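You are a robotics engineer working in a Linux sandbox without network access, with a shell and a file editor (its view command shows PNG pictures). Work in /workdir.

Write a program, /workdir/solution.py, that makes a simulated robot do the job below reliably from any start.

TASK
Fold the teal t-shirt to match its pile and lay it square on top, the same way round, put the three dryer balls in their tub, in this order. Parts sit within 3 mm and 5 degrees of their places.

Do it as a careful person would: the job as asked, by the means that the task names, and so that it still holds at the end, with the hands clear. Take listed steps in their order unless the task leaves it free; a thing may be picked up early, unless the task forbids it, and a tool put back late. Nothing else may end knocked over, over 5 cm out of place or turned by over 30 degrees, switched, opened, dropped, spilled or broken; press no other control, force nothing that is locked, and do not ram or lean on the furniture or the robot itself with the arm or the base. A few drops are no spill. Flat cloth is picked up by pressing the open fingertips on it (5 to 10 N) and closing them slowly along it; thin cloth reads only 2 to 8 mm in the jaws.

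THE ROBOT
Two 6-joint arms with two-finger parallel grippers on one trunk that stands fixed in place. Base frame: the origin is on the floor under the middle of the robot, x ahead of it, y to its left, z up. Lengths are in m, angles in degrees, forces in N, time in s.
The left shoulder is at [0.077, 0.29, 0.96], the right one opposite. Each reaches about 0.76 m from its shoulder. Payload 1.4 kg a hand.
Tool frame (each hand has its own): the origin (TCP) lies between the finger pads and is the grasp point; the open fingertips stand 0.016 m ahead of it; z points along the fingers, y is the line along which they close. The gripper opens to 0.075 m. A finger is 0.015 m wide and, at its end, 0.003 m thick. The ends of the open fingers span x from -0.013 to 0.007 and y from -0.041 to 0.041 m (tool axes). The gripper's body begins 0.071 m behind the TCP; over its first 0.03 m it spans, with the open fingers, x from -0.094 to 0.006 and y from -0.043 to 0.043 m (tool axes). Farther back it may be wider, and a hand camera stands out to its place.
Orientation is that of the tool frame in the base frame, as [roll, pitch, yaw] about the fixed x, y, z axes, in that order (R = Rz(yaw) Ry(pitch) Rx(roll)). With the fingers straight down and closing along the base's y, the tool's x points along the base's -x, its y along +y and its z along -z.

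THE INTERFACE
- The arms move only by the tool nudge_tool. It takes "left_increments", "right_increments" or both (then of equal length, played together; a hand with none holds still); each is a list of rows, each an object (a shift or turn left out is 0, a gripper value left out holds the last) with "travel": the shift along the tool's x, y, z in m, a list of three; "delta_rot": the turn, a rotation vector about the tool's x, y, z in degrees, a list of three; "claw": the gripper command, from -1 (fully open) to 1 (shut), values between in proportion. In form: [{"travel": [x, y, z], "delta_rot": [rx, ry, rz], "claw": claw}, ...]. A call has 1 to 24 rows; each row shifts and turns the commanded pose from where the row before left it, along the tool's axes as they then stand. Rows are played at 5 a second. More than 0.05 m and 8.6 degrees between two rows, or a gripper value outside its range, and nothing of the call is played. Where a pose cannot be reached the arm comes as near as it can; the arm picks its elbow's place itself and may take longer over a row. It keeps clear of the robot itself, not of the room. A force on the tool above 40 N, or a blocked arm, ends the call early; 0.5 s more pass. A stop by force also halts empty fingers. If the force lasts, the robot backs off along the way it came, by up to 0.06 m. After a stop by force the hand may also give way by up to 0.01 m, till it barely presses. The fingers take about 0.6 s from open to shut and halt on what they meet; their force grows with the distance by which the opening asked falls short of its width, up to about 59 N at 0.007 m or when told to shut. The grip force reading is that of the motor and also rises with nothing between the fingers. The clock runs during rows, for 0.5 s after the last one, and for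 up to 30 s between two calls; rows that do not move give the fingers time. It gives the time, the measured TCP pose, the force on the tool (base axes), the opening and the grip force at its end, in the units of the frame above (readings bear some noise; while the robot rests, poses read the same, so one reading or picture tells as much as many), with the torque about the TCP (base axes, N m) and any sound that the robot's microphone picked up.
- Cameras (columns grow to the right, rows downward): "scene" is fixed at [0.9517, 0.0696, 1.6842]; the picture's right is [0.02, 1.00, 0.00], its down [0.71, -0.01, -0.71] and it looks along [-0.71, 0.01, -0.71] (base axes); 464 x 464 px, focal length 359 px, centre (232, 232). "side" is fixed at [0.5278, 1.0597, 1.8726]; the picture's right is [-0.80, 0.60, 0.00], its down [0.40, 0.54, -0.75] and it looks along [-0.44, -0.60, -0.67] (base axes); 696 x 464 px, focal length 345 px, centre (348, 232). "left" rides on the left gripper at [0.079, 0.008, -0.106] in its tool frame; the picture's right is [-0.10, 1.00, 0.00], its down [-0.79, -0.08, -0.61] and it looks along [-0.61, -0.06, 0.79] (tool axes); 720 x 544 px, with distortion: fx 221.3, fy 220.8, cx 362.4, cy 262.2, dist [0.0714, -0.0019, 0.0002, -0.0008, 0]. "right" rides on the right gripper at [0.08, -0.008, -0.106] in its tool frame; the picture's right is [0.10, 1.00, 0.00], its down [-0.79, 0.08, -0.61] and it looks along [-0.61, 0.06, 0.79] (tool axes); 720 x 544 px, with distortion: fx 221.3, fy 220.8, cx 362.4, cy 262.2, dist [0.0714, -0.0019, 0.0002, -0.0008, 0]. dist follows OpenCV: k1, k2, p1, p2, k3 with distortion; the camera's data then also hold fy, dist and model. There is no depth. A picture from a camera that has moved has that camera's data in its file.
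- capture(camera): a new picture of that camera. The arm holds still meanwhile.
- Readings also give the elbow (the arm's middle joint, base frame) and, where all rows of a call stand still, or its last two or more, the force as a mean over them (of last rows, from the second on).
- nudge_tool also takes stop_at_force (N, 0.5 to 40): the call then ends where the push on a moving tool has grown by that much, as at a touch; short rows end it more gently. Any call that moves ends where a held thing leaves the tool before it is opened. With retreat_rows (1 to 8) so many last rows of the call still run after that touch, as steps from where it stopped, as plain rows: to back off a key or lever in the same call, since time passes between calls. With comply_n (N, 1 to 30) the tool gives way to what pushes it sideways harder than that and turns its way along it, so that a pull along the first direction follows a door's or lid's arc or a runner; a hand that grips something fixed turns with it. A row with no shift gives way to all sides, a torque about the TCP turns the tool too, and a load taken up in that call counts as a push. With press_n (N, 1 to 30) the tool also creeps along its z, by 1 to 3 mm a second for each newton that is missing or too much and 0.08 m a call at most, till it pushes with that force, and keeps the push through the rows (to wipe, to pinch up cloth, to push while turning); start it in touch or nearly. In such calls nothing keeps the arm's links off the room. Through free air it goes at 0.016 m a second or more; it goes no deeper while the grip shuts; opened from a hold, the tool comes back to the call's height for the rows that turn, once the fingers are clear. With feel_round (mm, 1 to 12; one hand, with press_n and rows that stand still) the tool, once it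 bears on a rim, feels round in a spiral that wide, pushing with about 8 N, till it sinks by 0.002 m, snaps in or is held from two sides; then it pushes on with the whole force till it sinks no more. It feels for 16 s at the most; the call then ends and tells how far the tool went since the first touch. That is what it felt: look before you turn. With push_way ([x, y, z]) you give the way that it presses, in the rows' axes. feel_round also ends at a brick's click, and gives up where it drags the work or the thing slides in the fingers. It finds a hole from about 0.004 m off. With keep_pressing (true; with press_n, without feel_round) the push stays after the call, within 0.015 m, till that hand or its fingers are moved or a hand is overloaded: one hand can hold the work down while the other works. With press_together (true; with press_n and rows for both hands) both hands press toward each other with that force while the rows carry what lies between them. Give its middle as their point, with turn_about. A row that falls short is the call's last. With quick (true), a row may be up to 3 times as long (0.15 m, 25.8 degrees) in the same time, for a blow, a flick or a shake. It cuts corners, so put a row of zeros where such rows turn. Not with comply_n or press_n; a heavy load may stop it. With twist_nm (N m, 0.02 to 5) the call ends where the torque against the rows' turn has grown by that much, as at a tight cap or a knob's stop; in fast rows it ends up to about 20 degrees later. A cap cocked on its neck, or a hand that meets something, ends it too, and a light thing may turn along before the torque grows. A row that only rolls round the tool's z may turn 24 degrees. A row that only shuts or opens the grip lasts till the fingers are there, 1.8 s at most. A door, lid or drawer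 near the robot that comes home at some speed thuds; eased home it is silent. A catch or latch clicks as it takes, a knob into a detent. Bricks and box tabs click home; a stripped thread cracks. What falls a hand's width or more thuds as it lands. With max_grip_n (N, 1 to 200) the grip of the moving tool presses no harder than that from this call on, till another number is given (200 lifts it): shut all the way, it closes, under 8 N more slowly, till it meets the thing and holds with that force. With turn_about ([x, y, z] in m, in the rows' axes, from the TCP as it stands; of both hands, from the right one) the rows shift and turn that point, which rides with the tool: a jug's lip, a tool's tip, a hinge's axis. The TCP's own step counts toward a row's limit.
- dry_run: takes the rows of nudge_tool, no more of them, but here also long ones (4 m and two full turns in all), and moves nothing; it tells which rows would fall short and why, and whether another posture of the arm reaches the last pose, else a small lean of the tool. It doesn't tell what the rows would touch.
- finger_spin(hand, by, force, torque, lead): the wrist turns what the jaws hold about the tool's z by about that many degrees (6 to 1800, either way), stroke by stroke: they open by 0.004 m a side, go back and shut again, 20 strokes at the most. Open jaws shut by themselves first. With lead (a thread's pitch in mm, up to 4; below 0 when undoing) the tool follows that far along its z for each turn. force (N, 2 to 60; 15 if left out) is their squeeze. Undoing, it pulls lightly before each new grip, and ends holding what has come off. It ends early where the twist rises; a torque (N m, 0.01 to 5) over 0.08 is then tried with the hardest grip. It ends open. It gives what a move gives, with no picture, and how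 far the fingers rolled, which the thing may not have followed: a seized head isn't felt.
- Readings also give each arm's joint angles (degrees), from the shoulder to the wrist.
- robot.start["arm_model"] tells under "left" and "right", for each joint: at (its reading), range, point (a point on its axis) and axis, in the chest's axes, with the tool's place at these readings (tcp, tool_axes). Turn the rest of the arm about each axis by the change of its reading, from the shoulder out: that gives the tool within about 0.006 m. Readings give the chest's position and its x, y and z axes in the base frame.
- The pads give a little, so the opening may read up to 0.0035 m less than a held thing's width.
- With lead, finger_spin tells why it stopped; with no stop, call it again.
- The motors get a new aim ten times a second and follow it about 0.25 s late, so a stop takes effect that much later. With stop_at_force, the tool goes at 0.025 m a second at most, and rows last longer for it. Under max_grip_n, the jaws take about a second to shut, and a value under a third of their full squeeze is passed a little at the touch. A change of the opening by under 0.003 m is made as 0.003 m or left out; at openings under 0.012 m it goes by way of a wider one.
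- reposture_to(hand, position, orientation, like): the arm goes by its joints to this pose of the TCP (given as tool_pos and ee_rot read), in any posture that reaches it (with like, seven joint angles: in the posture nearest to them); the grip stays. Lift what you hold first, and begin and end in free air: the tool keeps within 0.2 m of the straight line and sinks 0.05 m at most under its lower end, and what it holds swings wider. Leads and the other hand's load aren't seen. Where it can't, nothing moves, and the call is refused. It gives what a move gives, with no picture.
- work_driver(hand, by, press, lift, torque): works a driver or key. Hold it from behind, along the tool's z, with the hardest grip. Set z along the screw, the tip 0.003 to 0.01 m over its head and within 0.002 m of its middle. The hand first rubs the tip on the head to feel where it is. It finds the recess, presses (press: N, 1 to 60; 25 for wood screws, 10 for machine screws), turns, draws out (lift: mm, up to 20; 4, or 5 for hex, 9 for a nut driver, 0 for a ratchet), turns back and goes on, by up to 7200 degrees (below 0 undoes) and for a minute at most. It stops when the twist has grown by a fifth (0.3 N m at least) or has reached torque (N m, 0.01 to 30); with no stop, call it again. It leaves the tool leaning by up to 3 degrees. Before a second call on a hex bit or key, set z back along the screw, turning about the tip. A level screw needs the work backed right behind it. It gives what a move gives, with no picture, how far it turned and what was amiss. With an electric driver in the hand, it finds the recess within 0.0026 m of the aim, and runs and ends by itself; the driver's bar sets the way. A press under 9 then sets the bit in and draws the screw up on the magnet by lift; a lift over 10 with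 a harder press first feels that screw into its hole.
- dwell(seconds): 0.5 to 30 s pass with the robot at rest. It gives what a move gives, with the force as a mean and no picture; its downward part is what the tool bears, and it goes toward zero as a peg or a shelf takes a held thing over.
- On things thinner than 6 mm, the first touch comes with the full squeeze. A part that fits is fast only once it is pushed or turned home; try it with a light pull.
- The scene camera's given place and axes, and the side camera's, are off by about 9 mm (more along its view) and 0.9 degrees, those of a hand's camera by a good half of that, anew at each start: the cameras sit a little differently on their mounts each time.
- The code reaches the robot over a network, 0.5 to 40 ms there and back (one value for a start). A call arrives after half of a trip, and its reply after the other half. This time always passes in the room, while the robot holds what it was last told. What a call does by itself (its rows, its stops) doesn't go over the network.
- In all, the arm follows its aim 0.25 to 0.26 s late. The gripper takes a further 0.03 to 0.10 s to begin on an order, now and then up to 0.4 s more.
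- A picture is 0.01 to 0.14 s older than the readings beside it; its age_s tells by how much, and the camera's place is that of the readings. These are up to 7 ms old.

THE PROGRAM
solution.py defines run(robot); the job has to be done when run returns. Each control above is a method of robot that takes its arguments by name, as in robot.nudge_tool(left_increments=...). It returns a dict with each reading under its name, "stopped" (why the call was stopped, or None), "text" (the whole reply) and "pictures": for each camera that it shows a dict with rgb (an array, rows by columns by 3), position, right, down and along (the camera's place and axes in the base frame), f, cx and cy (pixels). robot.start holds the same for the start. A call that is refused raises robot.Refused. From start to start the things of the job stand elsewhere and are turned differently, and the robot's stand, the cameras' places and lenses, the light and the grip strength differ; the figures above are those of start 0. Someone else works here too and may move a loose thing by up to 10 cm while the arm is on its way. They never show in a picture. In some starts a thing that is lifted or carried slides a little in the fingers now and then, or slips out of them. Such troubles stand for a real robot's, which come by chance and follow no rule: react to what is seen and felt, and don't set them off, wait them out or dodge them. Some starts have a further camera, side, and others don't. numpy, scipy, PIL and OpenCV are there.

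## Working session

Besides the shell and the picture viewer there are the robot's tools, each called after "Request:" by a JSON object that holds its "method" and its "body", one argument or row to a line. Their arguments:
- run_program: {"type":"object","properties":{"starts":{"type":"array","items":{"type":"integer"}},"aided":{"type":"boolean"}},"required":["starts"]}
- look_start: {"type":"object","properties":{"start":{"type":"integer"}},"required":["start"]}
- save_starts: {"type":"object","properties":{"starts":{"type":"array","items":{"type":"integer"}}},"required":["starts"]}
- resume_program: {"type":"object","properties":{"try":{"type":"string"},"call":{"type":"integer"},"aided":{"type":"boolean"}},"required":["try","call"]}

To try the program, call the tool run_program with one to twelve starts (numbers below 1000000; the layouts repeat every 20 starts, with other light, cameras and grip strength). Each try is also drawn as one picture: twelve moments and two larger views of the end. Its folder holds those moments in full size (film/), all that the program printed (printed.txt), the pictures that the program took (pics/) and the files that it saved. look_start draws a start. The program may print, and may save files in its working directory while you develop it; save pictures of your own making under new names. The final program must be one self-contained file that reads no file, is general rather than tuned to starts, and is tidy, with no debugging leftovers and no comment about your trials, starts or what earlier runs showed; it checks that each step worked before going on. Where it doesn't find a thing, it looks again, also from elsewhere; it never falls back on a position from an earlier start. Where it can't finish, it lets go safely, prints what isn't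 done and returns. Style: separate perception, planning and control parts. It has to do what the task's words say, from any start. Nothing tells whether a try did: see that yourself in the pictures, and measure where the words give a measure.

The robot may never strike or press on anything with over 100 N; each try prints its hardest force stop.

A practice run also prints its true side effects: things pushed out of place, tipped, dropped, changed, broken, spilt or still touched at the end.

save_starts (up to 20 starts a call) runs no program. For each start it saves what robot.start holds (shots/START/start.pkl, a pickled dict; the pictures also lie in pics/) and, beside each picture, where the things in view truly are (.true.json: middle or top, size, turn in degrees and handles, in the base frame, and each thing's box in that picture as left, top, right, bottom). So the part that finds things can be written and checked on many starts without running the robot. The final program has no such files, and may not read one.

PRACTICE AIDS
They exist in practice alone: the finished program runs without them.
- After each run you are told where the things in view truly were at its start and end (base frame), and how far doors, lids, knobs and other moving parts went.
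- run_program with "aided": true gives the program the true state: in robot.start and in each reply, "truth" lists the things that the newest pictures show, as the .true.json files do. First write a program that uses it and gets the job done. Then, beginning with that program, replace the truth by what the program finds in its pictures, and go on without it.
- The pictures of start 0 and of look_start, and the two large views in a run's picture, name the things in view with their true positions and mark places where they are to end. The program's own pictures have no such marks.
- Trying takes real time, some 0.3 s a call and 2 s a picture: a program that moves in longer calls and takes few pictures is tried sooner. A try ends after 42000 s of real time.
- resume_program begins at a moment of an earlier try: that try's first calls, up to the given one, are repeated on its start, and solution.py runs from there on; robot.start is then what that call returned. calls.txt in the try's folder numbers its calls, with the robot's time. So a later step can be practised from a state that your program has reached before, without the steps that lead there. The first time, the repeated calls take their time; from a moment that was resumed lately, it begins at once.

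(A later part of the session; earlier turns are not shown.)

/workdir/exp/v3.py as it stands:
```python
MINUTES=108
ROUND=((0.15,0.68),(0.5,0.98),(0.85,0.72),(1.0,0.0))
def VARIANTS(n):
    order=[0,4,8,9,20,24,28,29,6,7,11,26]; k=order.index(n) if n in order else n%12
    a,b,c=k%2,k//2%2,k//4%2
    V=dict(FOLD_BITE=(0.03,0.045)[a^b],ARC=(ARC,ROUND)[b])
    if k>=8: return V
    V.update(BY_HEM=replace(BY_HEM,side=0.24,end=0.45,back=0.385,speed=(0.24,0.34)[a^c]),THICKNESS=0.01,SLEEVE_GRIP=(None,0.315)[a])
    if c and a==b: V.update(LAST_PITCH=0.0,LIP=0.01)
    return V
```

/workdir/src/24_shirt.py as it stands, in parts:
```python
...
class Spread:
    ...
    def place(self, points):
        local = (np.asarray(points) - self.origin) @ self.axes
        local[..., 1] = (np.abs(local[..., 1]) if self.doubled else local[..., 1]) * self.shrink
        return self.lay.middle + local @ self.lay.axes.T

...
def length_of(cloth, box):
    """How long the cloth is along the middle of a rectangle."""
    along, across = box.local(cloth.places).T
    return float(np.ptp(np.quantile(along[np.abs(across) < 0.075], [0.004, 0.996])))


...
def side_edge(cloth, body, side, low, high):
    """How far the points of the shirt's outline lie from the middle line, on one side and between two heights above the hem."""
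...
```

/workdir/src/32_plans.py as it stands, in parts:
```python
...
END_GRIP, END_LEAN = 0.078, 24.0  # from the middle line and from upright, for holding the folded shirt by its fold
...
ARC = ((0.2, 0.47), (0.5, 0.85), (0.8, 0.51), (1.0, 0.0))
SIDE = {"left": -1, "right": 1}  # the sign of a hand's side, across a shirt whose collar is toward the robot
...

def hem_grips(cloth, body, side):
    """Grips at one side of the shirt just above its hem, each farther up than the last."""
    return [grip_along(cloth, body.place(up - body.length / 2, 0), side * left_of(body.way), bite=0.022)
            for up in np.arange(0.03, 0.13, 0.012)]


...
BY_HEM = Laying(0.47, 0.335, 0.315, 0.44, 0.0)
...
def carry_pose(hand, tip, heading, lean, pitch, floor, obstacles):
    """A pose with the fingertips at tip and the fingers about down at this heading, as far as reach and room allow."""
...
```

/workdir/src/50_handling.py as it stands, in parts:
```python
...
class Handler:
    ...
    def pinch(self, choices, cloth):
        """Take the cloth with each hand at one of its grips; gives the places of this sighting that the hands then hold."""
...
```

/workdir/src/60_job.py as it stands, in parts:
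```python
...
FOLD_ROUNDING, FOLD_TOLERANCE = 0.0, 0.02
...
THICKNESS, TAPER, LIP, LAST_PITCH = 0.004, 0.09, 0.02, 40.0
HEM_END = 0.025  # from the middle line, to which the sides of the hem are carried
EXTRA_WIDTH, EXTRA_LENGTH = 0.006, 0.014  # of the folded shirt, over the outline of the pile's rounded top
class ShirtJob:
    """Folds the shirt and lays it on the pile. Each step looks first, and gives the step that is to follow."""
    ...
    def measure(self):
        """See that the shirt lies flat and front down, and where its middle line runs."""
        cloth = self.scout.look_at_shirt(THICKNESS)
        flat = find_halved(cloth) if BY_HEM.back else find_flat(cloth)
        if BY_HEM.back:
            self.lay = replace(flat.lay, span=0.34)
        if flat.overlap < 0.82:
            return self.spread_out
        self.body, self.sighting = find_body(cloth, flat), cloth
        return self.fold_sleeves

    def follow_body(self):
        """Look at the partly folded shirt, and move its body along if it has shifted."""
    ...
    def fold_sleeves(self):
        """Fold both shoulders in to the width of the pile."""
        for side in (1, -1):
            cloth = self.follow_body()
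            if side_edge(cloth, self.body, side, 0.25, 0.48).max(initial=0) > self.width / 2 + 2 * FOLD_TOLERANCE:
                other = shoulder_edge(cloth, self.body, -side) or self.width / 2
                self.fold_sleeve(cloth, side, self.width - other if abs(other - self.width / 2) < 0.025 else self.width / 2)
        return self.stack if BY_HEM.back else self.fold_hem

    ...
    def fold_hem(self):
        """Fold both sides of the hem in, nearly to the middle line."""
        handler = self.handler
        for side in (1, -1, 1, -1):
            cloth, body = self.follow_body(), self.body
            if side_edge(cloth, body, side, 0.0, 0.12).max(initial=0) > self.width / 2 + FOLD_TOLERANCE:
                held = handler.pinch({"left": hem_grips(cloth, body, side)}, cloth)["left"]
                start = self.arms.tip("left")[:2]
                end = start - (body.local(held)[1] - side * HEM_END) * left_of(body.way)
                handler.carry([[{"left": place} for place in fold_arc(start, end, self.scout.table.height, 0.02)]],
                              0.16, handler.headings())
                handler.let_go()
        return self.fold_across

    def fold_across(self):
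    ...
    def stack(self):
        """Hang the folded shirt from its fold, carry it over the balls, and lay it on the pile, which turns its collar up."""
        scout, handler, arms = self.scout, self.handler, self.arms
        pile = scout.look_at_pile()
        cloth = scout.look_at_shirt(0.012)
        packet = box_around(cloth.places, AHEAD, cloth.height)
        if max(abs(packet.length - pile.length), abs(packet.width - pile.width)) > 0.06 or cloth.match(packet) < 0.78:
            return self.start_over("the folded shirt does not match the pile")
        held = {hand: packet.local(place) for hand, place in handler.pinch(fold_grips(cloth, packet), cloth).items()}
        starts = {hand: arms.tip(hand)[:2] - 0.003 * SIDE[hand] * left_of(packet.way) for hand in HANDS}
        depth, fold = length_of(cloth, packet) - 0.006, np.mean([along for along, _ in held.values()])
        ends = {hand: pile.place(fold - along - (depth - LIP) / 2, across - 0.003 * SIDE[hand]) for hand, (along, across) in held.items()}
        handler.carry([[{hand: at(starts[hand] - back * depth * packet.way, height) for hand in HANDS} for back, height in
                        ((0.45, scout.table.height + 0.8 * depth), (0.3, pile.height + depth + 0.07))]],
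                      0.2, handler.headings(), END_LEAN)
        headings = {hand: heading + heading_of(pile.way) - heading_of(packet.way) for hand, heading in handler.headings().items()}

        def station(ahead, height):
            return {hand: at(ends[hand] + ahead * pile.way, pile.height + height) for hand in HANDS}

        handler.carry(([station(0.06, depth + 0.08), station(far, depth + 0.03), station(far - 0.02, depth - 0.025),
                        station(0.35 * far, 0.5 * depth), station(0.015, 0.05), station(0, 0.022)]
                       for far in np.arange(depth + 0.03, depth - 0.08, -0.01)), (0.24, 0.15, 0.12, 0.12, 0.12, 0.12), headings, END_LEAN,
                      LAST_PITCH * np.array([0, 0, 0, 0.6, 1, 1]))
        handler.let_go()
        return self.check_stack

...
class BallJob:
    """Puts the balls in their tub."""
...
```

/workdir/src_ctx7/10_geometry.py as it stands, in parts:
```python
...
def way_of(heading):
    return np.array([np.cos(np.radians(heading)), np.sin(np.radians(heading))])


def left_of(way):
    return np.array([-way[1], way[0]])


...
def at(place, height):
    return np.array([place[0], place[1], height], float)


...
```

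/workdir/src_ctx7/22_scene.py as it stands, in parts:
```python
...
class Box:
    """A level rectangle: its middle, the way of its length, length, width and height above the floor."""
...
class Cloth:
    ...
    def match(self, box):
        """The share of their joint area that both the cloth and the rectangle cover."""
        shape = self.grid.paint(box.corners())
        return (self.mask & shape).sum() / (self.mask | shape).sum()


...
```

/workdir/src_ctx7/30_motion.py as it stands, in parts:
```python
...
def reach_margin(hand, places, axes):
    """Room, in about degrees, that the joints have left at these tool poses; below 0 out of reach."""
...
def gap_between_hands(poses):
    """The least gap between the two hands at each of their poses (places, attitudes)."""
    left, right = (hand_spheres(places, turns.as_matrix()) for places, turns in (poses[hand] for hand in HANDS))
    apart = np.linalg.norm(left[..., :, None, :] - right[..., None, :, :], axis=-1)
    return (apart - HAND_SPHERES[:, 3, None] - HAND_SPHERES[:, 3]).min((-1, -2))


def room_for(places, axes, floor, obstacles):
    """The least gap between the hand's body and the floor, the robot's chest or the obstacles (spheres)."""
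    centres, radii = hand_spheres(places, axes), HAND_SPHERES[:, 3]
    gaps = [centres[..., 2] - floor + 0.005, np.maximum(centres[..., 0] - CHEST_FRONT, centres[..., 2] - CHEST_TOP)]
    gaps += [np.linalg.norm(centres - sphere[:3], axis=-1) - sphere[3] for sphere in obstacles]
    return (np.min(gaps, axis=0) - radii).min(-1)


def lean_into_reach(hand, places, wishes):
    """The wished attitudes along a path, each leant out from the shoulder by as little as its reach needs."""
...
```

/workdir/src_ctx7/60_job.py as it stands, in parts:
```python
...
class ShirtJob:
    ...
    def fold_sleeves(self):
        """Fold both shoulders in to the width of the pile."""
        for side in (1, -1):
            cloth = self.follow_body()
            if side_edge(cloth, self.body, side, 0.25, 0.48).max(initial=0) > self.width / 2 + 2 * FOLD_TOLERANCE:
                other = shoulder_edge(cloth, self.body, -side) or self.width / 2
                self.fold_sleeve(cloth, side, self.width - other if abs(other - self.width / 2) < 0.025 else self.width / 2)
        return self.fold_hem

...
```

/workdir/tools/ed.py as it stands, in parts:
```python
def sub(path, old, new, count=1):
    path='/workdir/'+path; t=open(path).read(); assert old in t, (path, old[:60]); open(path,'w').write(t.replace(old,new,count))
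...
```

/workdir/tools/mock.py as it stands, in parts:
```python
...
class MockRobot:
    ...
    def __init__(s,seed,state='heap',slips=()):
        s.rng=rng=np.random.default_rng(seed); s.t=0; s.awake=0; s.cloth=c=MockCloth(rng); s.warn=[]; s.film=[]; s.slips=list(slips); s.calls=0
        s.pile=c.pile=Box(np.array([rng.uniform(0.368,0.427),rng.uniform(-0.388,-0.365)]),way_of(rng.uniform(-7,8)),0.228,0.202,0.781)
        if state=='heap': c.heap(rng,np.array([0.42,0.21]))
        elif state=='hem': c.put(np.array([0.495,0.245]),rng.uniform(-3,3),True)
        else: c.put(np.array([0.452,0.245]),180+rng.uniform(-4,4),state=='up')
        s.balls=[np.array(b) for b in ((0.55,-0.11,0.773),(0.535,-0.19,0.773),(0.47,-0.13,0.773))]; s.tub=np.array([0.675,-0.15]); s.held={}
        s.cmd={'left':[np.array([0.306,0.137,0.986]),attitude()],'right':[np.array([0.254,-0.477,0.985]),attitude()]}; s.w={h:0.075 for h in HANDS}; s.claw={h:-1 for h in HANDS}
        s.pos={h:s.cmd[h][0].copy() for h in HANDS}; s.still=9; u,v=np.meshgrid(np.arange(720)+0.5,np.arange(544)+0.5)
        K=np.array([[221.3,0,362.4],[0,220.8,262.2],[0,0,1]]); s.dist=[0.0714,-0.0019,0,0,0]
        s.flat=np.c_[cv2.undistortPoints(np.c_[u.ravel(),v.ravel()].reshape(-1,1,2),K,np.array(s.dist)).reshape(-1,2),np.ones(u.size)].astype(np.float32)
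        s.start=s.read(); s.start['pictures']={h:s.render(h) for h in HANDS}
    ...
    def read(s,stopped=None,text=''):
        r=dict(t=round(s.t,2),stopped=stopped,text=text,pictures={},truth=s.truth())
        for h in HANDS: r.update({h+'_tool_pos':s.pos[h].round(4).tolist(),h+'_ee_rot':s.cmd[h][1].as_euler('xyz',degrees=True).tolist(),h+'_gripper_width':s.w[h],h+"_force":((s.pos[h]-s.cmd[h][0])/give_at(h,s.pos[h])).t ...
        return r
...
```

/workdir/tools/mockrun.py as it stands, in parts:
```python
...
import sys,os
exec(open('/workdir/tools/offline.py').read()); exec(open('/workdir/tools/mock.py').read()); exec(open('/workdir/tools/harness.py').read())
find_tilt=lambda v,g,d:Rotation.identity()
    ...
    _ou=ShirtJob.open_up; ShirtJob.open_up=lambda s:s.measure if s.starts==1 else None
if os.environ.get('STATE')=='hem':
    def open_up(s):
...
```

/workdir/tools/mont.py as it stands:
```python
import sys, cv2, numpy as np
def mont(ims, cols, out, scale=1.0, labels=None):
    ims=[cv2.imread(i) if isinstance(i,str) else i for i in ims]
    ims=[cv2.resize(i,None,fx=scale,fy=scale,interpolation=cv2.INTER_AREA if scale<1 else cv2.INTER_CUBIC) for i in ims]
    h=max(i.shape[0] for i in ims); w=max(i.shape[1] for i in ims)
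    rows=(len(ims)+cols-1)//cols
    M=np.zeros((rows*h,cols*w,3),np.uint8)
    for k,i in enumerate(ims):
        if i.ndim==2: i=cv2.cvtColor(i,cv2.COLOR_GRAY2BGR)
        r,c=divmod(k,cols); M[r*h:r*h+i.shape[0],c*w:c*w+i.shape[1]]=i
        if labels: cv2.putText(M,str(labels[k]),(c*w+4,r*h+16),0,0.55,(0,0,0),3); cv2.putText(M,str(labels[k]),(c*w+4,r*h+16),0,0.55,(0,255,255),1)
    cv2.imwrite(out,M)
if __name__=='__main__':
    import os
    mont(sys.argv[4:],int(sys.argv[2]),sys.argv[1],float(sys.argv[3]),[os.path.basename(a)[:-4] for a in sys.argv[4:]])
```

```bash
cd /workdir; for n in 4 8 6; do echo -- $n; grep -E '==|PRINT|spread|box|body' /tmp/mock/m_start$n/notes.txt | cut -c1-200 | head -24; done
```

```text
-- 4
15 t=10 == open_up min 0 ([[278, 433, 742], [262, 77, 742], [613, -26, 742], [637, 505, 742], [733, 235, 742]], 0.75)
15 t=10 == spread_out min 0 ([[278, 433, 742], [262, 77, 742], [613, -26, 742], [637, 505, 742], [733, 235, 742]], 0.75)
22 t=13   spread Spread(ov 0.970 dbl 0 o [0.005, 0.392] hd 178 shr 0.99) print 58.0
45 t=37 == measure min 0 ([[286, 341, 742], [277, 7, 742], [275, 2, 742], [287, 366, 742], [259, 202, 742]], 0.75)
52 t=42   spread Spread(ov 0.789 dbl 1 o [0.005, 0.225] hd -7 shr 0.88) print 0.0
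52 t=42 == spread_out min 0 ([[286, 341, 742], [277, 7, 742], [275, 2, 742], [287, 366, 742], [259, 202, 742]], 0.75)
58 t=44   spread Spread(ov 0.838 dbl 1 o [-0.004, 0.226] hd -4 shr 0.85) print 0.0
87 t=67 == spread_out min 0 ([[399, 223, 742], [673, 12, 742], [673, 21, 742], [682, 455, 742], [606, 250, 742]], 0.75)
94 t=72   spread Spread(ov 0.774 dbl 1 o [0.031, 0.266] hd -158 shr 0.85) print 16.2
94 t=72 PRINT starting over: the shirt does not come open
94 t=72 == open_up min 0 ([[399, 223, 742], [673, 12, 742], [673, 21, 742], [682, 455, 742], [606, 250, 742]], 0.75)
94 t=72 == balls [{'name': 'teal t-shirt', 'own_corners': [[0.399, 0.223, 0.742], [0.673, 0.012, 0.742], [0.673, 0.021, 0.742], [0.682, 0.455, 0.742]], 'neck': [0.606, 0.25, 0.742], 'centre': [0.609, 
167 t=126 PRINT Done: the shirt lies on its pile and the balls are in their tub.
-- 8
15 t=10 == open_up min 0 ([[265, 416, 742], [275, 60, 742], [633, -17, 742], [617, 515, 742], [733, 252, 742]], 0.75)
15 t=10 == spread_out min 0 ([[265, 416, 742], [275, 60, 742], [633, -17, 742], [617, 515, 742], [733, 252, 742]], 0.75)
22 t=13   spread Spread(ov 0.968 dbl 0 o [-0.002, 0.392] hd -179 shr 0.99) print 58.5
47 t=38 == measure min 0 ([[277, 347, 742], [274, -5, 742], [306, 5, 742], [293, 349, 742], [271, 171, 745]], 0.75)
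54 t=43   spread Spread(ov 0.719 dbl 1 o [-0.01, 0.228] hd 6 shr 0.88) print 0.0
54 t=43 == spread_out min 0 ([[277, 347, 742], [274, -5, 742], [306, 5, 742], [293, 349, 742], [271, 171, 745]], 0.75)
60 t=46   spread Spread(ov 0.766 dbl 1 o [-0.002, 0.227] hd -1 shr 0.85) print 0.0
83 t=67 == spread_out min 0 ([[618, 423, 742], [594, 67, 742], [664, 53, 742], [669, 454, 742], [617, 230, 743]], 0.75)
90 t=71   spread Spread(ov 0.571 dbl 1 o [0.046, 0.249] hd 15 shr 0.85) print 29.8
90 t=71 PRINT starting over: the shirt does not come open
90 t=71 == open_up min 0 ([[618, 423, 742], [594, 67, 742], [664, 53, 742], [669, 454, 742], [617, 230, 743]], 0.75)
90 t=71 == balls [{'name': 'teal t-shirt', 'own_corners': [[0.618, 0.423, 0.742], [0.594, 0.067, 0.742], [0.664, 0.053, 0.742], [0.669, 0.454, 0.742]], 'neck': [0.617, 0.23, 0.743], 'centre': [0.633, 
163 t=125 PRINT Done: the shirt lies on its pile and the balls are in their tub.
-- 6
15 t=10 == open_up min 0 ([[272, 426, 742], [268, 70, 742], [621, -23, 742], [628, 509, 742], [733, 242, 742]], 0.75)
15 t=10 == spread_out min 0 ([[272, 426, 742], [268, 70, 742], [621, -23, 742], [628, 509, 742], [733, 242, 742]], 0.75)
22 t=13   spread Spread(ov 0.971 dbl 0 o [-0.002, 0.392] hd -180 shr 0.99) print 58.2
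45 t=36 == measure min 0 ([[653, 401, 742], [652, 89, 742], [287, 71, 742], [275, 404, 742], [357, 262, 742]], 0.75)
52 t=40   spread Spread(ov 0.828 dbl 0 o [0.0, 0.48] hd 180 shr 0.90) print 0.0
52 t=40   first body Box([0.52, 0.246] hd 180.0 L 0.475 W 0.356) length 0.380
52 t=40 == fold_sleeves min 0 ([[653, 401, 742], [652, 89, 742], [287, 71, 742], [275, 404, 742], [357, 262, 742]], 0.75)
58 t=43   body Box([0.52, 0.246] hd 180.0 L 0.475 W 0.356) shoulders [0.187, 0.168]
79 t=59   body Box([0.518, 0.244] hd 180.0 L 0.475 W 0.356) shoulders [0.108, 0.168]
94 t=72 == fold_hem min 0 ([[656, 350, 742], [668, 142, 742], [328, 214, 742], [333, 301, 742], [363, 251, 742]], 0.75)
100 t=74   body Box([0.518, 0.244] hd 180.0 L 0.475 W 0.356) shoulders [0.108, 0.106]
117 t=89   body Box([0.522, 0.244] hd 180.0 L 0.475 W 0.356) shoulders [0.106, 0.107]
123 t=92   body Box([0.522, 0.244] hd 180.0 L 0.475 W 0.356) shoulders [0.106, 0.107]
129 t=94   body Box([0.522, 0.244] hd 180.0 L 0.475 W 0.356) shoulders [0.106, 0.107]
129 t=94 == fold_across min 0 ([[654, 349, 742], [657, 213, 742], [326, 210, 742], [333, 302, 742], [366, 251, 742]], 0.75)
135 t=97   body Box([0.522, 0.244] hd 180.0 L 0.475 W 0.356) shoulders [0.106, 0.107]
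145 t=109 == stack min 0 ([[532, 250, 742], [599, 228, 742], [325, 210, 742], [334, 296, 742], [366, 251, 742]], 0.75)
158 t=116   box Box([0.423, 0.255] hd 15.0 L 0.272 W 0.204) match 0.84 length 0.295
160 t=117 PRINT stack: the right hand cannot get at the shirt
160 t=117 PRINT starting over: the step does not come off
160 t=117 == open_up min 0 ([[532, 250, 742], [599, 228, 742], [325, 210, 742], [334, 296, 742], [366, 251, 742]], 0.75)
160 t=117 == balls [{'name': 'teal t-shirt', 'own_corners': [[0.532, 0.25, 0.742], [0.599, 0.228, 0.742], [0.325, 0.21, 0.742], [0.334, 0.296, 0.742]], 'neck': [0.366, 0.251, 0.742], 'centre': [0.426,
234 t=172 PRINT Done: the shirt lies on its pile and the balls are in their tub.
```

View /workdir/view/m0.png

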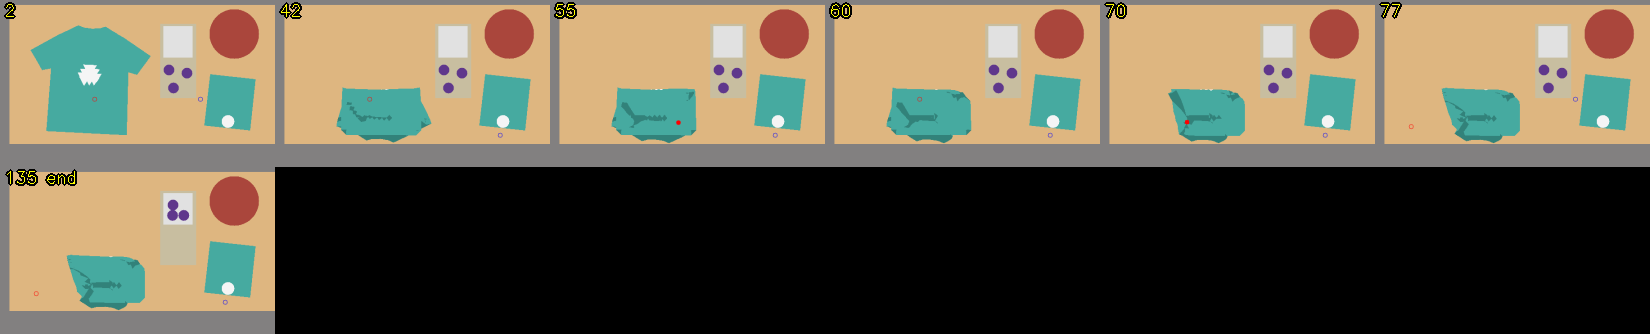

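```bash
cd /workdir; cat tools/ed.py; python - <<'E'
exec(open('tools/ed.py').read())
sub(J,"HEM_END = 0.025 ","LEAST_FLAT, LEAST_MATCH, SIZE_TOLERANCE = 0.82, 0.78, 0.06\nHEM_END = 0.025 ")
sub(J,"flat.overlap < 0.82","flat.overlap < LEAST_FLAT")
sub(J,"> 0.06 or cloth.match(packet) < 0.78","> SIZE_TOLERANCE or cloth.match(packet) < LEAST_MATCH")
sub(J,"        return self.stack if BY_HEM.back else self.fold_hem","        return self.fold_hem")
sub(J,"""        for side in (1, -1, 1, -1):
            cloth, body = self.follow_body(), self.body
            if side_edge(cloth, body, side, 0.0, 0.12).max(initial=0) > self.width / 2 + FOLD_TOLERANCE:
                held = handler.pinch({"left": hem_grips(cloth, body, side)}, cloth)["left"]
""","""        for side in (1, -1) if BY_HEM.back else (1, -1, 1, -1):
            cloth, body = self.follow_body(), self.body
            low = body.length - length_of(cloth, body) if BY_HEM.back else 0.0
            if side_edge(cloth, body, side, low, low + 0.12).max(initial=0) > self.width / 2 + FOLD_TOLERANCE + (0.01 if BY_HEM.back else 0):
                held = handler.pinch({"left": hem_grips(cloth, body, side, low)}, cloth)["left"]
""")
sub(J,"self.scout.table.height, 0.02)]],","self.scout.table.height, 0.016 + THICKNESS)]],")
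sub(J,"        return self.fold_across\n","        return self.stack if BY_HEM.back else self.fold_across\n")
sub(P,"def hem_grips(cloth, body, side):","def hem_grips(cloth, body, side, low=0.0):")
sub(P,"for up in np.arange(0.03, 0.13, 0.012)]","for up in low + np.arange(0.03, 0.13, 0.012)]")
s=open('exp/v3.py').read()
s=s.replace("ARC=(ARC,ROUND)[b])","ARC=(ARC,ROUND)[b],LEAST_MATCH=0.65,SIZE_TOLERANCE=0.1)").replace("THICKNESS=0.01,","THICKNESS=0.01,LEAST_FLAT=0.68,")
open('exp/v3.py','w').write(s)
E
(STATE=hem OMP_NUM_THREADS=1 python tools/mockrun.py v3,c2 0 8 20 2>&1 | tail -30) & (STATE=hem OMP_NUM_THREADS=1 python tools/mockrun.py v3,c2 4 9 7 2>&1 | tail -30); wait; sed -n '/== stack/,/== balls/p' /tmp/mock/m_start0/notes.txt | cut -c1-330
```

```text
def sub(path, old, new, count=1):
    path='/workdir/'+path; t=open(path).read(); assert old in t, (path, old[:60]); open(path,'w').write(t.replace(old,new,count))
def cut(path, start, end, new):
    path='/workdir/'+path; t=open(path).read(); i=t.index(start); j=t.index(end,i) if end else len(t); open(path,'w').write(t[:i]+new+t[j:])
G,K,S,T,M,P,C,H,J=['src/'+n+'.py' for n in '10_geometry 20_camera 22_scene 24_shirt 30_motion 32_plans 40_control 50_handling 60_job'.split()]
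234 t=185 PRINT Done: the shirt lies on its pile and the balls are in their tub.
237 t=187 PRINT Done: the shirt lies on its pile and the balls are in their tub.
205 t=159 PRINT stack: the right hand cannot get at the shirt
205 t=159 PRINT starting over: the step does not come off
279 t=215 PRINT Done: the shirt lies on its pile and the balls are in their tub.
min 0
4 real 16 sim 185 awake 52 []
min 0
9 real 18 sim 187 awake 54 []
min 0
7 real 21 sim 215 awake 58 []
151 t=119 PRINT stack: the hands cannot carry the shirt that way
167 t=131 PRINT starting over: the folded shirt does not match the pile
240 t=184 PRINT Done: the shirt lies on its pile and the balls are in their tub.
152 t=120 PRINT stack: the hands cannot carry the shirt that way
168 t=132 PRINT starting over: the folded shirt does not match the pile
241 t=185 PRINT Done: the shirt lies on its pile and the balls are in their tub.
226 t=175 PRINT Done: the shirt lies on its pile and the balls are in their tub.
min 0
0 real 19 sim 184 awake 47 []
min 0
8 real 20 sim 185 awake 48 []
min 0
20 real 17 sim 175 awake 48 []
127 t=101 == stack min 0 ([[339, 250, 742], [322, 99, 742], [336, 120, 742], [394, 280, 742], [253, 173, 742]], 0.75)
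134 t=105   pile Box([0.406, -0.381] hd -5.0 L 0.229 W 0.204)
140 t=108   box Box([0.358, 0.172] hd -11.0 L 0.223 W 0.220) match 0.85 length 0.229
146 t=112   closer [0.48, 0.23] [3.0, -1.0] slant -0.0 lean 15
147 t=112   closer [0.394, 0.086] [8.0, -1.0] slant -0.0 lean 21
148 t=114   pressed [('left', 6.4, [0.0, 0.0, 0.017], 0.741), ('right', 6.8, [0.0, 0.0, 0.024], 0.741)]
149 t=116   held {'left': [0.471, 0.229], 'right': [0.389, 0.09]} [(0.004, 15, -97), (0.004, 21, 75)] ([[330, 233, 742], [371, 92, 742], [344, 108, 742], [399, 282, 742], [258, 159, 742]], 0.75)
151 t=119   carried [[[0.376, 0.25, 0.92], [0.298, 0.104, 0.92]], [[0.409, 0.244, 1.074], [0.33, 0.098, 1.074]]] at [[0.407, 0.241, 1.074], [0.332, 0.101, 1.074]] [0.004, 0.004] ([[422, 247, 918], [345, 103, 984], [344, 100, 1020], [421, 223, 886], [336, 97, 917]], 0.75)
151 t=119 PRINT stack: the hands cannot carry the shirt that way
154 t=122   let go ([[409, 234, 742], [355, 100, 742], [320, 66, 742], [404, 207, 742], [308, 158, 750]], 0.75)
154 t=122 == stack min 0 ([[409, 234, 742], [355, 100, 742], [320, 66, 742], [404, 207, 742], [308, 158, 750]], 0.75)
161 t=128   pile Box([0.406, -0.381] hd -5.0 L 0.229 W 0.204)
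167 t=131 PRINT starting over: the folded shirt does not match the pile
167 t=131 == open_up min 0 ([[409, 234, 742], [355, 100, 742], [320, 66, 742], [404, 207, 742], [308, 158, 750]], 0.75)
167 t=131 == balls [{'name': 'teal t-shirt', 'own_corners': [[0.409, 0.234, 0.742], [0.355, 0.1, 0.742], [0.32, 0.066, 0.742], [0.404, 0.207, 0.742]], 'neck': [0.308, 0.158, 0.75], 'centre': [0.364, 0.17, 0.752], 'lies_open': 0, 'top_z': 0.75}]
```

```bash
cd /workdir; python - <<'E'
p='tools/mock.py'; s=open(p).read()
s=s.replace("        elif state=='hem':","""        elif state=='packet':
            u,v=c.uv.T.copy(); u=np.where(abs(u)>0.103,np.sign(u)*0.206-u,u); v=0.235+abs(v-0.235); w=way_of(180+rng.uniform(-4,4))
            c.x=np.c_[np.array([0.48,float(os.environ.get('PY',0.18))])+(v[:,None]-0.235)*w+u[:,None]*left_of(w),np.full(c.n,0.742)]
        elif state=='hem':""")
open(p,'w').write(s)
p='tools/mockrun.py'; s=open(p).read()
s=s.replace("if os.environ.get('STATE')=='hem':","if os.environ.get('STATE')=='packet': ShirtJob.open_up=lambda s:s.stack if s.starts==1 else None; BallJob.run=lambda s:0\nif os.environ.get('STATE')=='hem':")
open(p,'w').write(s)
E
(STATE=packet OMP_NUM_THREADS=1 python tools/mockrun.py v3,c2 0 8 20 24 28 29 2>&1 | grep -v ^min) & (STATE=packet PY=0.245 OMP_NUM_THREADS=1 python tools/mockrun.py v3,c2 4 9 6 7 11 26 2>&1 | grep -v ^min); wait; sed -n '/== stack/,/== balls/p' /tmp/mock/m_start0/notes.txt | cut -c1-330; cat src/30_motion.py
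```

```text
39 t=27 PRINT stack: the hands cannot carry the shirt that way
79 t=65 PRINT Done: the shirt lies on its pile and the balls are in their tub.
39 t=27 PRINT stack: the hands cannot carry the shirt that way
55 t=39 PRINT starting over: the folded shirt does not match the pile
56 t=40 PRINT Done: the shirt lies on its pile and the balls are in their tub.
52 t=43 PRINT Done: the shirt lies on its pile and the balls are in their tub.
39 t=27 PRINT stack: the hands cannot carry the shirt that way
55 t=39 PRINT starting over: the folded shirt does not match the pile
56 t=40 PRINT Done: the shirt lies on its pile and the balls are in their tub.
39 t=27 PRINT stack: the hands cannot carry the shirt that way
55 t=39 PRINT starting over: the folded shirt does not match the pile
56 t=40 PRINT Done: the shirt lies on its pile and the balls are in their tub.
52 t=43 PRINT Done: the shirt lies on its pile and the balls are in their tub.
0 real 8 sim 65 awake 19 []
8 real 7 sim 40 awake 6 []
20 real 5 sim 43 awake 14 []
24 real 7 sim 40 awake 6 []
28 real 9 sim 40 awake 6 []
29 real 5 sim 43 awake 14 []
52 t=44 PRINT Done: the shirt lies on its pile and the balls are in their tub.
39 t=27 PRINT stack: the hands cannot carry the shirt that way
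56 t=40 PRINT starting over: the folded shirt does not match the pile
57 t=41 PRINT Done: the shirt lies on its pile and the balls are in their tub.
39 t=27 PRINT stack: the hands cannot carry the shirt that way
56 t=40 PRINT starting over: the folded shirt does not match the pile
57 t=41 PRINT Done: the shirt lies on its pile and the balls are in their tub.
39 t=27 PRINT stack: the hands cannot carry the shirt that way
56 t=40 PRINT starting over: the folded shirt does not match the pile
57 t=41 PRINT Done: the shirt lies on its pile and the balls are in their tub.
39 t=27 PRINT stack: the hands cannot carry the shirt that way
56 t=40 PRINT starting over: the folded shirt does not match the pile
57 t=41 PRINT Done: the shirt lies on its pile and the balls are in their tub.
39 t=27 PRINT stack: the hands cannot carry the shirt that way
80 t=66 PRINT Done: the shirt lies on its pile and the balls are in their tub.
4 real 5 sim 44 awake 15 []
9 real 7 sim 41 awake 6 []
6 real 6 sim 41 awake 6 []
7 real 7 sim 41 awake 6 []
11 real 7 sim 41 awake 6 []
26 real 8 sim 66 awake 19 []
15 t=10 == stack min 0 ([[247, 224, 742], [244, 168, 742], [364, 248, 742], [356, 128, 742], [253, 195, 742]], 0.75)
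22 t=13   pile Box([0.406, -0.381] hd -5.0 L 0.229 W 0.204)
28 t=16   box Box([0.356, 0.189] hd -4.0 L 0.228 W 0.191) match 0.97 length 0.228
34 t=20   closer [0.474, 0.258] [3.0, -0.0] slant -0.0 lean 15
35 t=20   closer [0.464, 0.102] [3.0, -0.0] slant -0.0 lean 27
36 t=22   pressed [('left', 6.4, [0.0, 0.0, 0.017], 0.741), ('right', 6.9, [0.0, 0.0, 0.028], 0.741)]
37 t=25   held {'left': [0.467, 0.255], 'right': [0.457, 0.106]} [(0.004, 15, -90), (0.004, 27, 82)] ([[260, 246, 742], [255, 158, 742], [381, 255, 742], [372, 117, 742], [263, 193, 742]], 0.75)
39 t=27   carried [[[0.371, 0.265, 0.919], [0.36, 0.109, 0.919]], [[0.404, 0.263, 1.073], [0.394, 0.107, 1.073]]] at [[0.404, 0.26, 1.073], [0.394, 0.11, 1.073]] [0.004, 0.004] ([[366, 246, 863], [364, 123, 865], [372, 120, 904], [386, 251, 903], [377, 186, 875]], 0.75)
39 t=27 PRINT stack: the hands cannot carry the shirt that way
42 t=31   let go ([[340, 248, 742], [356, 131, 742], [370, 122, 742], [428, 219, 742], [363, 186, 742]], 0.75)
42 t=31 == stack min 0 ([[340, 248, 742], [356, 131, 742], [370, 122, 742], [428, 219, 742], [363, 186, 742]], 0.75)
49 t=36   pile Box([0.406, -0.381] hd -5.0 L 0.229 W 0.204)
55 t=39   box Box([0.382, 0.183] hd 0.0 L 0.136 W 0.208) match 0.76 length 0.134
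61 t=43   closer [0.446, 0.26] [2.0, 0.0] slant -0.0 lean 15
62 t=43   closer [0.43, 0.104] [2.0, 0.0] slant -0.0 lean 24
63 t=45   pressed [('left', 6.2, [-0.0, 0.0, 0.014], 0.741), ('right', 6.9, [0.0, 0.0, 0.026], 0.741)]
64 t=48   held {'left': [0.439, 0.262], 'right': [0.423, 0.102]} [(0.004, 15, -83), (0.004, 24, 82)] ([[339, 250, 742], [373, 131, 742], [397, 118, 742], [430, 230, 742], [376, 187, 742]], 0.75)
66 t=50   carried [[[0.383, 0.265, 0.844], [0.367, 0.099, 0.844]], [[0.402, 0.265, 0.979], [0.387, 0.099, 0.979]]] at [[0.402, 0.262, 0.979], [0.387, 0.102, 0.979]] [0.004, 0.004] ([[377, 236, 766], [379, 100, 893], [386, 131, 895], [390, 268, 913], [393, 179, 901]], 0.75)
69 t=57   carried [[[0.411, -0.3, 0.989], [0.413, -0.466, 0.989]], [[0.509, -0.308, 0.939], [0.51, -0.475, 0.939]], [[0.352, -0.294, 0.803], [0.353, -0.461, 0.803]]] at [[0.352, -0.297, 0.803], [0.353, -0.458, 0.803]] [0.004, 0.004] ([[431, -369, 783], [423, -452, 783], [409, -427, 783], [397, -295, 783], [407, -383, 784]], 0.75
72 t=60   let go ([[431, -369, 783], [423, -452, 783], [368, -445, 783], [388, -302, 783], [406, -385, 784]], 0.75)
72 t=60 == check_stack min 0 ([[431, -369, 783], [423, -452, 783], [368, -445, 783], [388, -302, 783], [406, -385, 784]], 0.75)
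79 t=65 == balls [{'name': 'teal t-shirt', 'own_corners': [[0.431, -0.369, 0.783], [0.423, -0.452, 0.783], [0.368, -0.445, 0.783], [0.388, -0.302, 0.783]], 'neck': [0.406, -0.385, 0.784], 'centre': [0.386, -0.386, 0.793], 'lies_open': 0, 'top_z': 0.75}]


# ======================================================================================
# Planning: what the arms can reach, and the rows that take them there
# ======================================================================================

SHOULDER = {"left": np.array([0.06, 0.3, 0.96]), "right": np.array([0.06, -0.3, 0.96])}
UPPER_ARM, FOREARM, WRIST_LINK = 0.264, 0.252, 0.074
WRIST_IN_TOOL = np.array([-0.0434, 0.0, -0.1666])
CHEST_FRONT, CHEST_TOP = 0.125, 0.97
ROW_TIME = 0.2
# Spheres (x, y, z, radius in the tool frame) that enclose the camera, the gripper's body and the wrist.
HAND_SPHERES = np.array([[0.079, 0, -0.110, 0.026], [-0.066, 0.02, -0.092, 0.030], [-0.066, -0.02, -0.092, 0.030],
                         [-0.020, 0.02, -0.092, 0.030], [-0.020, -0.02, -0.092, 0.030],
                         [-0.043, 0, -0.160, 0.042], [-0.043, 0, -0.230, 0.042]])


def bearing(hand, place):
    place = np.asarray(place)
    return np.degrees(np.arctan2(place[..., 1] - SHOULDER[hand][1], place[..., 0] - SHOULDER[hand][0]))


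def reach_margin(hand, places, axes):
    """Room, in about degrees, that the joints have left at these tool poses; below 0 out of reach."""
    wrist = places + axes @ WRIST_IN_TOOL - SHOULDER[hand]
    radius = np.hypot(wrist[..., 0], wrist[..., 1])
    out = np.stack([wrist[..., 0] / radius, wrist[..., 1] / radius, np.zeros_like(radius)], -1)
    side = np.cross([0, 0, 1.0], out)
    fingers = axes[..., 2]
    swing = np.arcsin(np.clip((fingers * side).sum(-1), -1, 1))
    pitch = np.arctan2((fingers * out).sum(-1), fingers[..., 2]) % (2 * np.pi)
    forward = radius - 0.02 - WRIST_LINK * np.sin(pitch)
    upward = wrist[..., 2] - WRIST_LINK * np.cos(pitch)
    span = np.hypot(forward, upward)
    elbow = np.arccos(np.clip((span ** 2 - UPPER_ARM ** 2 - FOREARM ** 2) / (2 * UPPER_ARM * FOREARM), -1, 1))
    shoulder = np.arctan2(forward, upward) - np.arctan2(FOREARM * np.sin(elbow), UPPER_ARM + FOREARM * np.cos(elbow))
    link = out * np.sin(pitch)[..., None] + np.array([0, 0, 1.0]) * np.cos(pitch)[..., None]
    unrolled = np.cross(side, link)
    roll = np.arctan2((axes[..., 0] * np.cross(fingers, unrolled)).sum(-1), (axes[..., 0] * unrolled).sum(-1))
    joints = np.degrees([1.53 - abs(pitch - shoulder - elbow - 0.24), 1.53 - abs(swing), 2.05 - abs(roll),
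                         shoulder + 1.5, 2.05 - shoulder, 2.75 - elbow])
    return np.minimum(joints.min(0) - 1.0, (UPPER_ARM + FOREARM - 0.006 - span) * 500)


def hand_spheres(places, axes):
    """Centres of the hand's spheres, shaped (..., sphere, 3)."""
    return np.asarray(places)[..., None, :] + np.swapaxes(axes @ HAND_SPHERES[:, :3].T, -1, -2)


def hand_body(place, turn):
    """The hand as an obstacle: spheres (x, y, z, radius)."""
    return list(np.column_stack([hand_spheres(place, turn.as_matrix()), HAND_SPHERES[:, 3]]))


def gap_between_hands(poses):
    """The least gap between the two hands at each of their poses (places, attitudes)."""
    left, right = (hand_spheres(places, turns.as_matrix()) for places, turns in (poses[hand] for hand in HANDS))
    apart = np.linalg.norm(left[..., :, None, :] - right[..., None, :, :], axis=-1)
    return (apart - HAND_SPHERES[:, 3, None] - HAND_SPHERES[:, 3]).min((-1, -2))


def room_for(places, axes, floor, obstacles):
    """The least gap between the hand's body and the floor, the robot's chest or the obstacles (spheres)."""
    centres, radii = hand_spheres(places, axes), HAND_SPHERES[:, 3]
    gaps = [centres[..., 2] - floor + 0.005, np.maximum(centres[..., 0] - CHEST_FRONT, centres[..., 2] - CHEST_TOP)]
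    gaps += [np.linalg.norm(centres - sphere[:3], axis=-1) - sphere[3] for sphere in obstacles]
    return (np.min(gaps, axis=0) - radii).min(-1)


def lean_into_reach(hand, places, wishes):
    """The wished attitudes along a path, each leant out from the shoulder by as little as its reach needs."""
    leans = np.arange(0.0, 131.0, 2.0)
    pivots = -np.stack([-np.sin(np.radians(bearing(hand, places))), np.cos(np.radians(bearing(hand, places))),
                        np.zeros(len(places))], -1)
    turns = Rotation.from_rotvec((pivots[:, None] * leans[:, None]).reshape(-1, 3), degrees=True).as_matrix()
    axes = turns.reshape(len(places), -1, 3, 3) @ wishes.as_matrix()[:, None]
    reachable = reach_margin(hand, places[:, None], axes) > 1.0
    if not reachable.any(1).all():
        raise Trouble(f"the {hand} hand cannot reach {places[~reachable.any(1)][0].round(2)}")
    return Rotation.from_rotvec(pivots * leans[reachable.argmax(1), None], degrees=True) * wishes


def plan_rows(starts, paths, speeds):
    """Poses, one a row, along paths that the hands go together.

    starts: hand -> (place, attitude, wished attitude); paths: hand -> [(place, wished attitude)];
    speeds: m/s for each leg."""
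    shares = np.linspace(0, 1, 13)[1:]
    quick = max(speeds) > 0.24
    steps = np.repeat(speeds, len(shares)) * ROW_TIME
    tracks, durations = {}, np.full(len(steps), 1e-4)
    for hand, path in paths.items():
        place, turn, wish = starts[hand]
        corners = np.array([place] + [point for point, _ in path])
        stations = (np.arange(len(path))[:, None] + shares).ravel()
        places = np.column_stack([np.interp(stations, range(len(corners)), column) for column in corners.T])
        wishes = Slerp(range(len(corners)), Rotation.concatenate([wish] + [w for _, w in path]))(stations)
        turns = Rotation.concatenate([turn, lean_into_reach(hand, places, wishes)])
        places = np.vstack([place, places])
        turned = np.degrees((turns[:-1].inv() * turns[1:]).magnitude())
        durations = np.max([durations, np.linalg.norm(np.diff(places, axis=0), axis=1) / steps,
                            turned / (20.0 if quick else 8.2)], axis=0)
        tracks[hand] = places, turns
    legs = durations.reshape(len(speeds), -1)
    clock = np.r_[0, np.cumsum(legs * (np.ceil(legs.sum(1) - 0.02).clip(1) / legs.sum(1))[:, None])]
    ticks = np.minimum(np.arange(1, round(clock[-1]) + 1), clock[-1])
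    return {hand: (np.column_stack([np.interp(ticks, clock, column) for column in places.T]), Slerp(clock, turns)(ticks))
            for hand, (places, turns) in tracks.items()}, quick


def rows_through(start, places, turns):
    """The steps, in the tool's own axes, from the pose start through these poses."""
    before = Rotation.concatenate([start[1], turns])[:-1].inv()
    travels = before.apply(np.diff(np.vstack([start[0], places]), axis=0))
    return [{"travel": travel.tolist(), "delta_rot": turn.tolist()}
            for travel, turn in zip(travels, (before * turns).as_rotvec(degrees=True))]


def fingertip_offset(axes):
    """From the TCP to the middle of the fingertips' lowest edge."""
    lowest = -0.003 - 0.009 * np.clip(axes[..., 2, 0] / 0.2, -1, 1)
    return axes[..., 0] * lowest[..., None] + axes[..., 2] * 0.016


ATTITUDES = attitude(*[grid.ravel() for grid in np.meshgrid(
    np.arange(-180, 180, 7.5), np.r_[0:46:3, 50:81:6], np.arange(-180, 180, 30.0))])


def rank_attitudes(hand, tip, floor, obstacles, jaws=None, like=None, tilt=1.0, most_lean=80.0, above=0.07):
    """Attitudes for working with the fingertips at tip, and a little above it: a few different ones, the best first.

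    The hand stays clear of the floor and of the obstacles (spheres). Its jaws close about along the heading jaws
    and stand no more than tilt degrees off level; like is an attitude to stay near."""
    turns = ATTITUDES[np.abs(ATTITUDES.as_matrix()[:, 2, 1]) < np.sin(np.radians(tilt)) + 1e-6]
    axes = turns.as_matrix()
    places = tip - fingertip_offset(axes)
    margin = np.minimum(reach_margin(hand, places - [0, 0, 0.012], axes), reach_margin(hand, places + [0, 0, above], axes))
    clearance = room_for(places, axes, floor, obstacles)
    lean, slant = np.degrees(np.arccos(np.clip(-axes[:, 2, 2], -1, 1))), np.degrees(np.arcsin(np.abs(axes[:, 2, 1]).clip(0, 1)))
    roll = wrap(np.degrees(np.arctan2(-axes[:, 1, 0], -axes[:, 0, 0])) - bearing(hand, tip))
    cost = (lean / 25) ** 2 + (slant / 25) ** 2 + (roll / 110) ** 4 + 3 / (1 + margin.clip(0))
    cost += 3 * (1 - clearance / 0.035).clip(0) ** 2
    if jaws is not None:
        cost += (wrap(np.degrees(np.arctan2(axes[:, 1, 1], axes[:, 0, 1])) - jaws, 180) / 25) ** 2
    if like is not None:
        cost += (np.degrees((turns * like.inv()).magnitude()) / 20) ** 2
    cost[(margin < 1.5) | (clearance < 0.012) | (lean > most_lean + 0.5)] = np.inf
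    ranked = []
    while np.isfinite(cost.min()) and len(ranked) < 8:
        ranked.append(turns[cost.argmin()])
        cost[np.degrees((turns * ranked[-1].inv()).magnitude()) < 12] = np.inf
    return ranked
```

```bash
cd /workdir; cat > /tmp/t1.py <<'E'
exec(open('/workdir/tools/offline.py').read())
for px,py,hd in ((0.406,-0.381,-5),(0.368,-0.365,8),(0.427,-0.388,-7),(0.368,-0.388,-7),(0.427,-0.365,8)):
    pile=Box(np.array([px,py]),way_of(hd),0.228,0.202,0.781)
    for pitch in (0,15,25,32,40):
        out=[];poses={}
        for hand,head in (('left',-86),('right',86)):
            tip=at(pile.place(-0.105,-SIDE[hand]*0.078),0.803)
            try:
                pl,w=carry_pose(hand,tip,head+hd,END_LEAN,pitch,0.781,[])
                t=lean_into_reach(hand,pl[None],Rotation.concatenate([w]))[0]; poses[hand]=(pl,t)
                out.append((hand[0],round(float(reach_margin(hand,pl,t.as_matrix())),1),round(np.degrees((t*w.inv()).magnitude())),t.apply([0,0,1]).round(2).tolist(),round(float(room_for(pl,t.as_matrix(),0.781,[])),3)))
            except Trouble as e: out.append(str(e))
        print(px,py,hd,pitch,out,len(poses)==2 and round(float(gap_between_hands(poses)),3))
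E
python /tmp/t1.py; sed -n 1,60p src/10_geometry.py
```

```text
0.406 -0.381 -5 0 [('l', 1.7, 16, [0.08, -0.63, -0.78], 0.053), ('r', 14.5, 0, [0.19, 0.36, -0.91], 0.086)] 0.079
0.406 -0.381 -5 15 [('l', 4.8, 12, [0.3, -0.57, -0.77], 0.058), ('r', 6.5, 0, [0.42, 0.36, -0.83], 0.04)] 0.068
0.406 -0.381 -5 25 [('l', 3.0, 8, [0.42, -0.51, -0.75], 0.027), 'the right hand cannot reach [ 0.29 -0.45  0.82]'] False
0.406 -0.381 -5 32 [('l', 8.2, 0, [0.33, -0.58, -0.74], 0.052), 'the right hand cannot reach [ 0.29 -0.45  0.82]'] False
0.406 -0.381 -5 40 [('l', 8.2, 0, [0.33, -0.58, -0.74], 0.052), 'the right hand cannot reach [ 0.28 -0.45  0.82]'] False
0.368 -0.365 8 0 [('l', 4.9, 14, [0.15, -0.6, -0.79], 0.056), ('r', 14.3, 0, [0.21, 0.35, -0.91], 0.063)] 0.076
0.368 -0.365 8 15 [('l', 7.4, 0, [0.16, -0.61, -0.78], 0.053), ('r', 5.0, 0, [0.44, 0.35, -0.83], 0.02)] 0.072
0.368 -0.365 8 25 [('l', 7.4, 0, [0.16, -0.61, -0.78], 0.053), 'the right hand cannot reach [ 0.27 -0.46  0.82]'] False
0.368 -0.365 8 32 [('l', 10.7, 0, [0.16, -0.61, -0.78], 0.031), 'the right hand cannot reach [ 0.27 -0.46  0.82]'] False
0.368 -0.365 8 40 [('l', 10.7, 0, [0.16, -0.61, -0.78], 0.031), 'the right hand cannot reach [ 0.26 -0.46  0.82]'] False
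0.427 -0.388 -7 0 [('l', 2.9, 20, [0.1, -0.67, -0.74], 0.045), ('r', 14.9, 0, [0.18, 0.37, -0.91], 0.086)] 0.087
0.427 -0.388 -7 15 [('l', 2.7, 14, [0.3, -0.59, -0.75], 0.055), ('r', 7.8, 0, [0.41, 0.37, -0.84], 0.059)] 0.072
0.427 -0.388 -7 25 [('l', 1.5, 10, [0.42, -0.53, -0.73], 0.049), ('r', 2.6, 0, [0.55, 0.37, -0.75], 0.021)] 0.063
0.427 -0.388 -7 32 [('l', 1.8, 8, [0.51, -0.5, -0.7], 0.027), 'the right hand cannot reach [ 0.3  -0.45  0.82]'] False
0.427 -0.388 -7 40 [('l', 8.5, 0, [0.35, -0.61, -0.71], 0.045), 'the right hand cannot reach [ 0.3  -0.45  0.82]'] False
0.368 -0.388 -7 0 [('l', 2.1, 14, [0.05, -0.6, -0.8], 0.058), ('r', 13.8, 0, [0.22, 0.34, -0.91], 0.039)] 0.075
0.368 -0.388 -7 15 [('l', 3.7, 10, [0.26, -0.55, -0.8], 0.033), ('r', 3.1, 0, [0.45, 0.34, -0.82], 0.019)] 0.064
0.368 -0.388 -7 25 [('l', 8.2, 0, [0.24, -0.58, -0.78], 0.037), 'the right hand cannot reach [ 0.25 -0.45  0.82]'] False
0.368 -0.388 -7 32 [('l', 8.2, 0, [0.24, -0.58, -0.78], 0.037), 'the right hand cannot reach [ 0.24 -0.45  0.82]'] False
0.368 -0.388 -7 40 [('l', 8.2, 0, [0.24, -0.58, -0.78], 0.037), 'the right hand cannot reach [ 0.24 -0.45  0.82]'] False
0.427 -0.365 8 0 [('l', 3.3, 18, [0.19, -0.64, -0.75], 0.046), ('r', 15.3, 0, [0.17, 0.37, -0.91], 0.086)] 0.085
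0.427 -0.365 8 15 [('l', 1.9, 12, [0.38, -0.55, -0.74], 0.05), ('r', 9.0, 0, [0.4, 0.37, -0.84], 0.071)] 0.069
0.427 -0.365 8 25 [('l', 3.9, 10, [0.51, -0.52, -0.69], 0.018), ('r', 4.7, 0, [0.54, 0.37, -0.76], 0.042)] 0.063
0.427 -0.365 8 32 [('l', 9.7, 0, [0.35, -0.61, -0.71], 0.045), ('r', 1.7, 0, [0.63, 0.37, -0.68], 0.018)] 0.075
0.427 -0.365 8 40 [('l', 5.8, 0, [0.43, -0.56, -0.71], 0.038), ('r', 9.7, 0, [0.57, 0.15, -0.81], 0.035)] 0.04
"""Fold the teal t-shirt, lay it on its pile, then put the three dryer balls in their tub."""
from contextlib import suppress
from dataclasses import dataclass, replace

import cv2
import numpy as np
from scipy import ndimage
from scipy.optimize import least_squares
from scipy.spatial.transform import Rotation, Slerp

HANDS = ("left", "right")
OTHER = {"left": "right", "right": "left"}
AHEAD = np.array([1.0, 0.0])


class Trouble(Exception):
    """A step did not come off."""


class OutOfReach(Trouble):
    """A hand cannot get at what it is to take."""


# ======================================================================================
# Geometry
# ======================================================================================

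def unit(vector):
    vector = np.asarray(vector, float)
    return vector / max(np.linalg.norm(vector), 1e-9)


def distance(a, b):
    return float(np.linalg.norm(np.subtract(a, b)))


def heading_of(vector):
    return float(np.degrees(np.arctan2(vector[1], vector[0])))


def way_of(heading):
    return np.array([np.cos(np.radians(heading)), np.sin(np.radians(heading))])


def left_of(way):
    return np.array([-way[1], way[0]])


def wrap(angle, period=360.0):
    return (angle + period / 2) % period - period / 2


def at(place, height):
    return np.array([place[0], place[1], height], float)


def attitude(heading=0.0, lean=0.0, roll=0.0):
    """Fingers down, leant out toward the heading, then rolled. Unrolled jaws close across the heading."""
    angles = np.stack(np.broadcast_arrays(heading, np.negative(lean), roll), -1)
    return Rotation.from_euler("ZYZ", angles, degrees=True) * Rotation.from_euler("y", 180, degrees=True)
```

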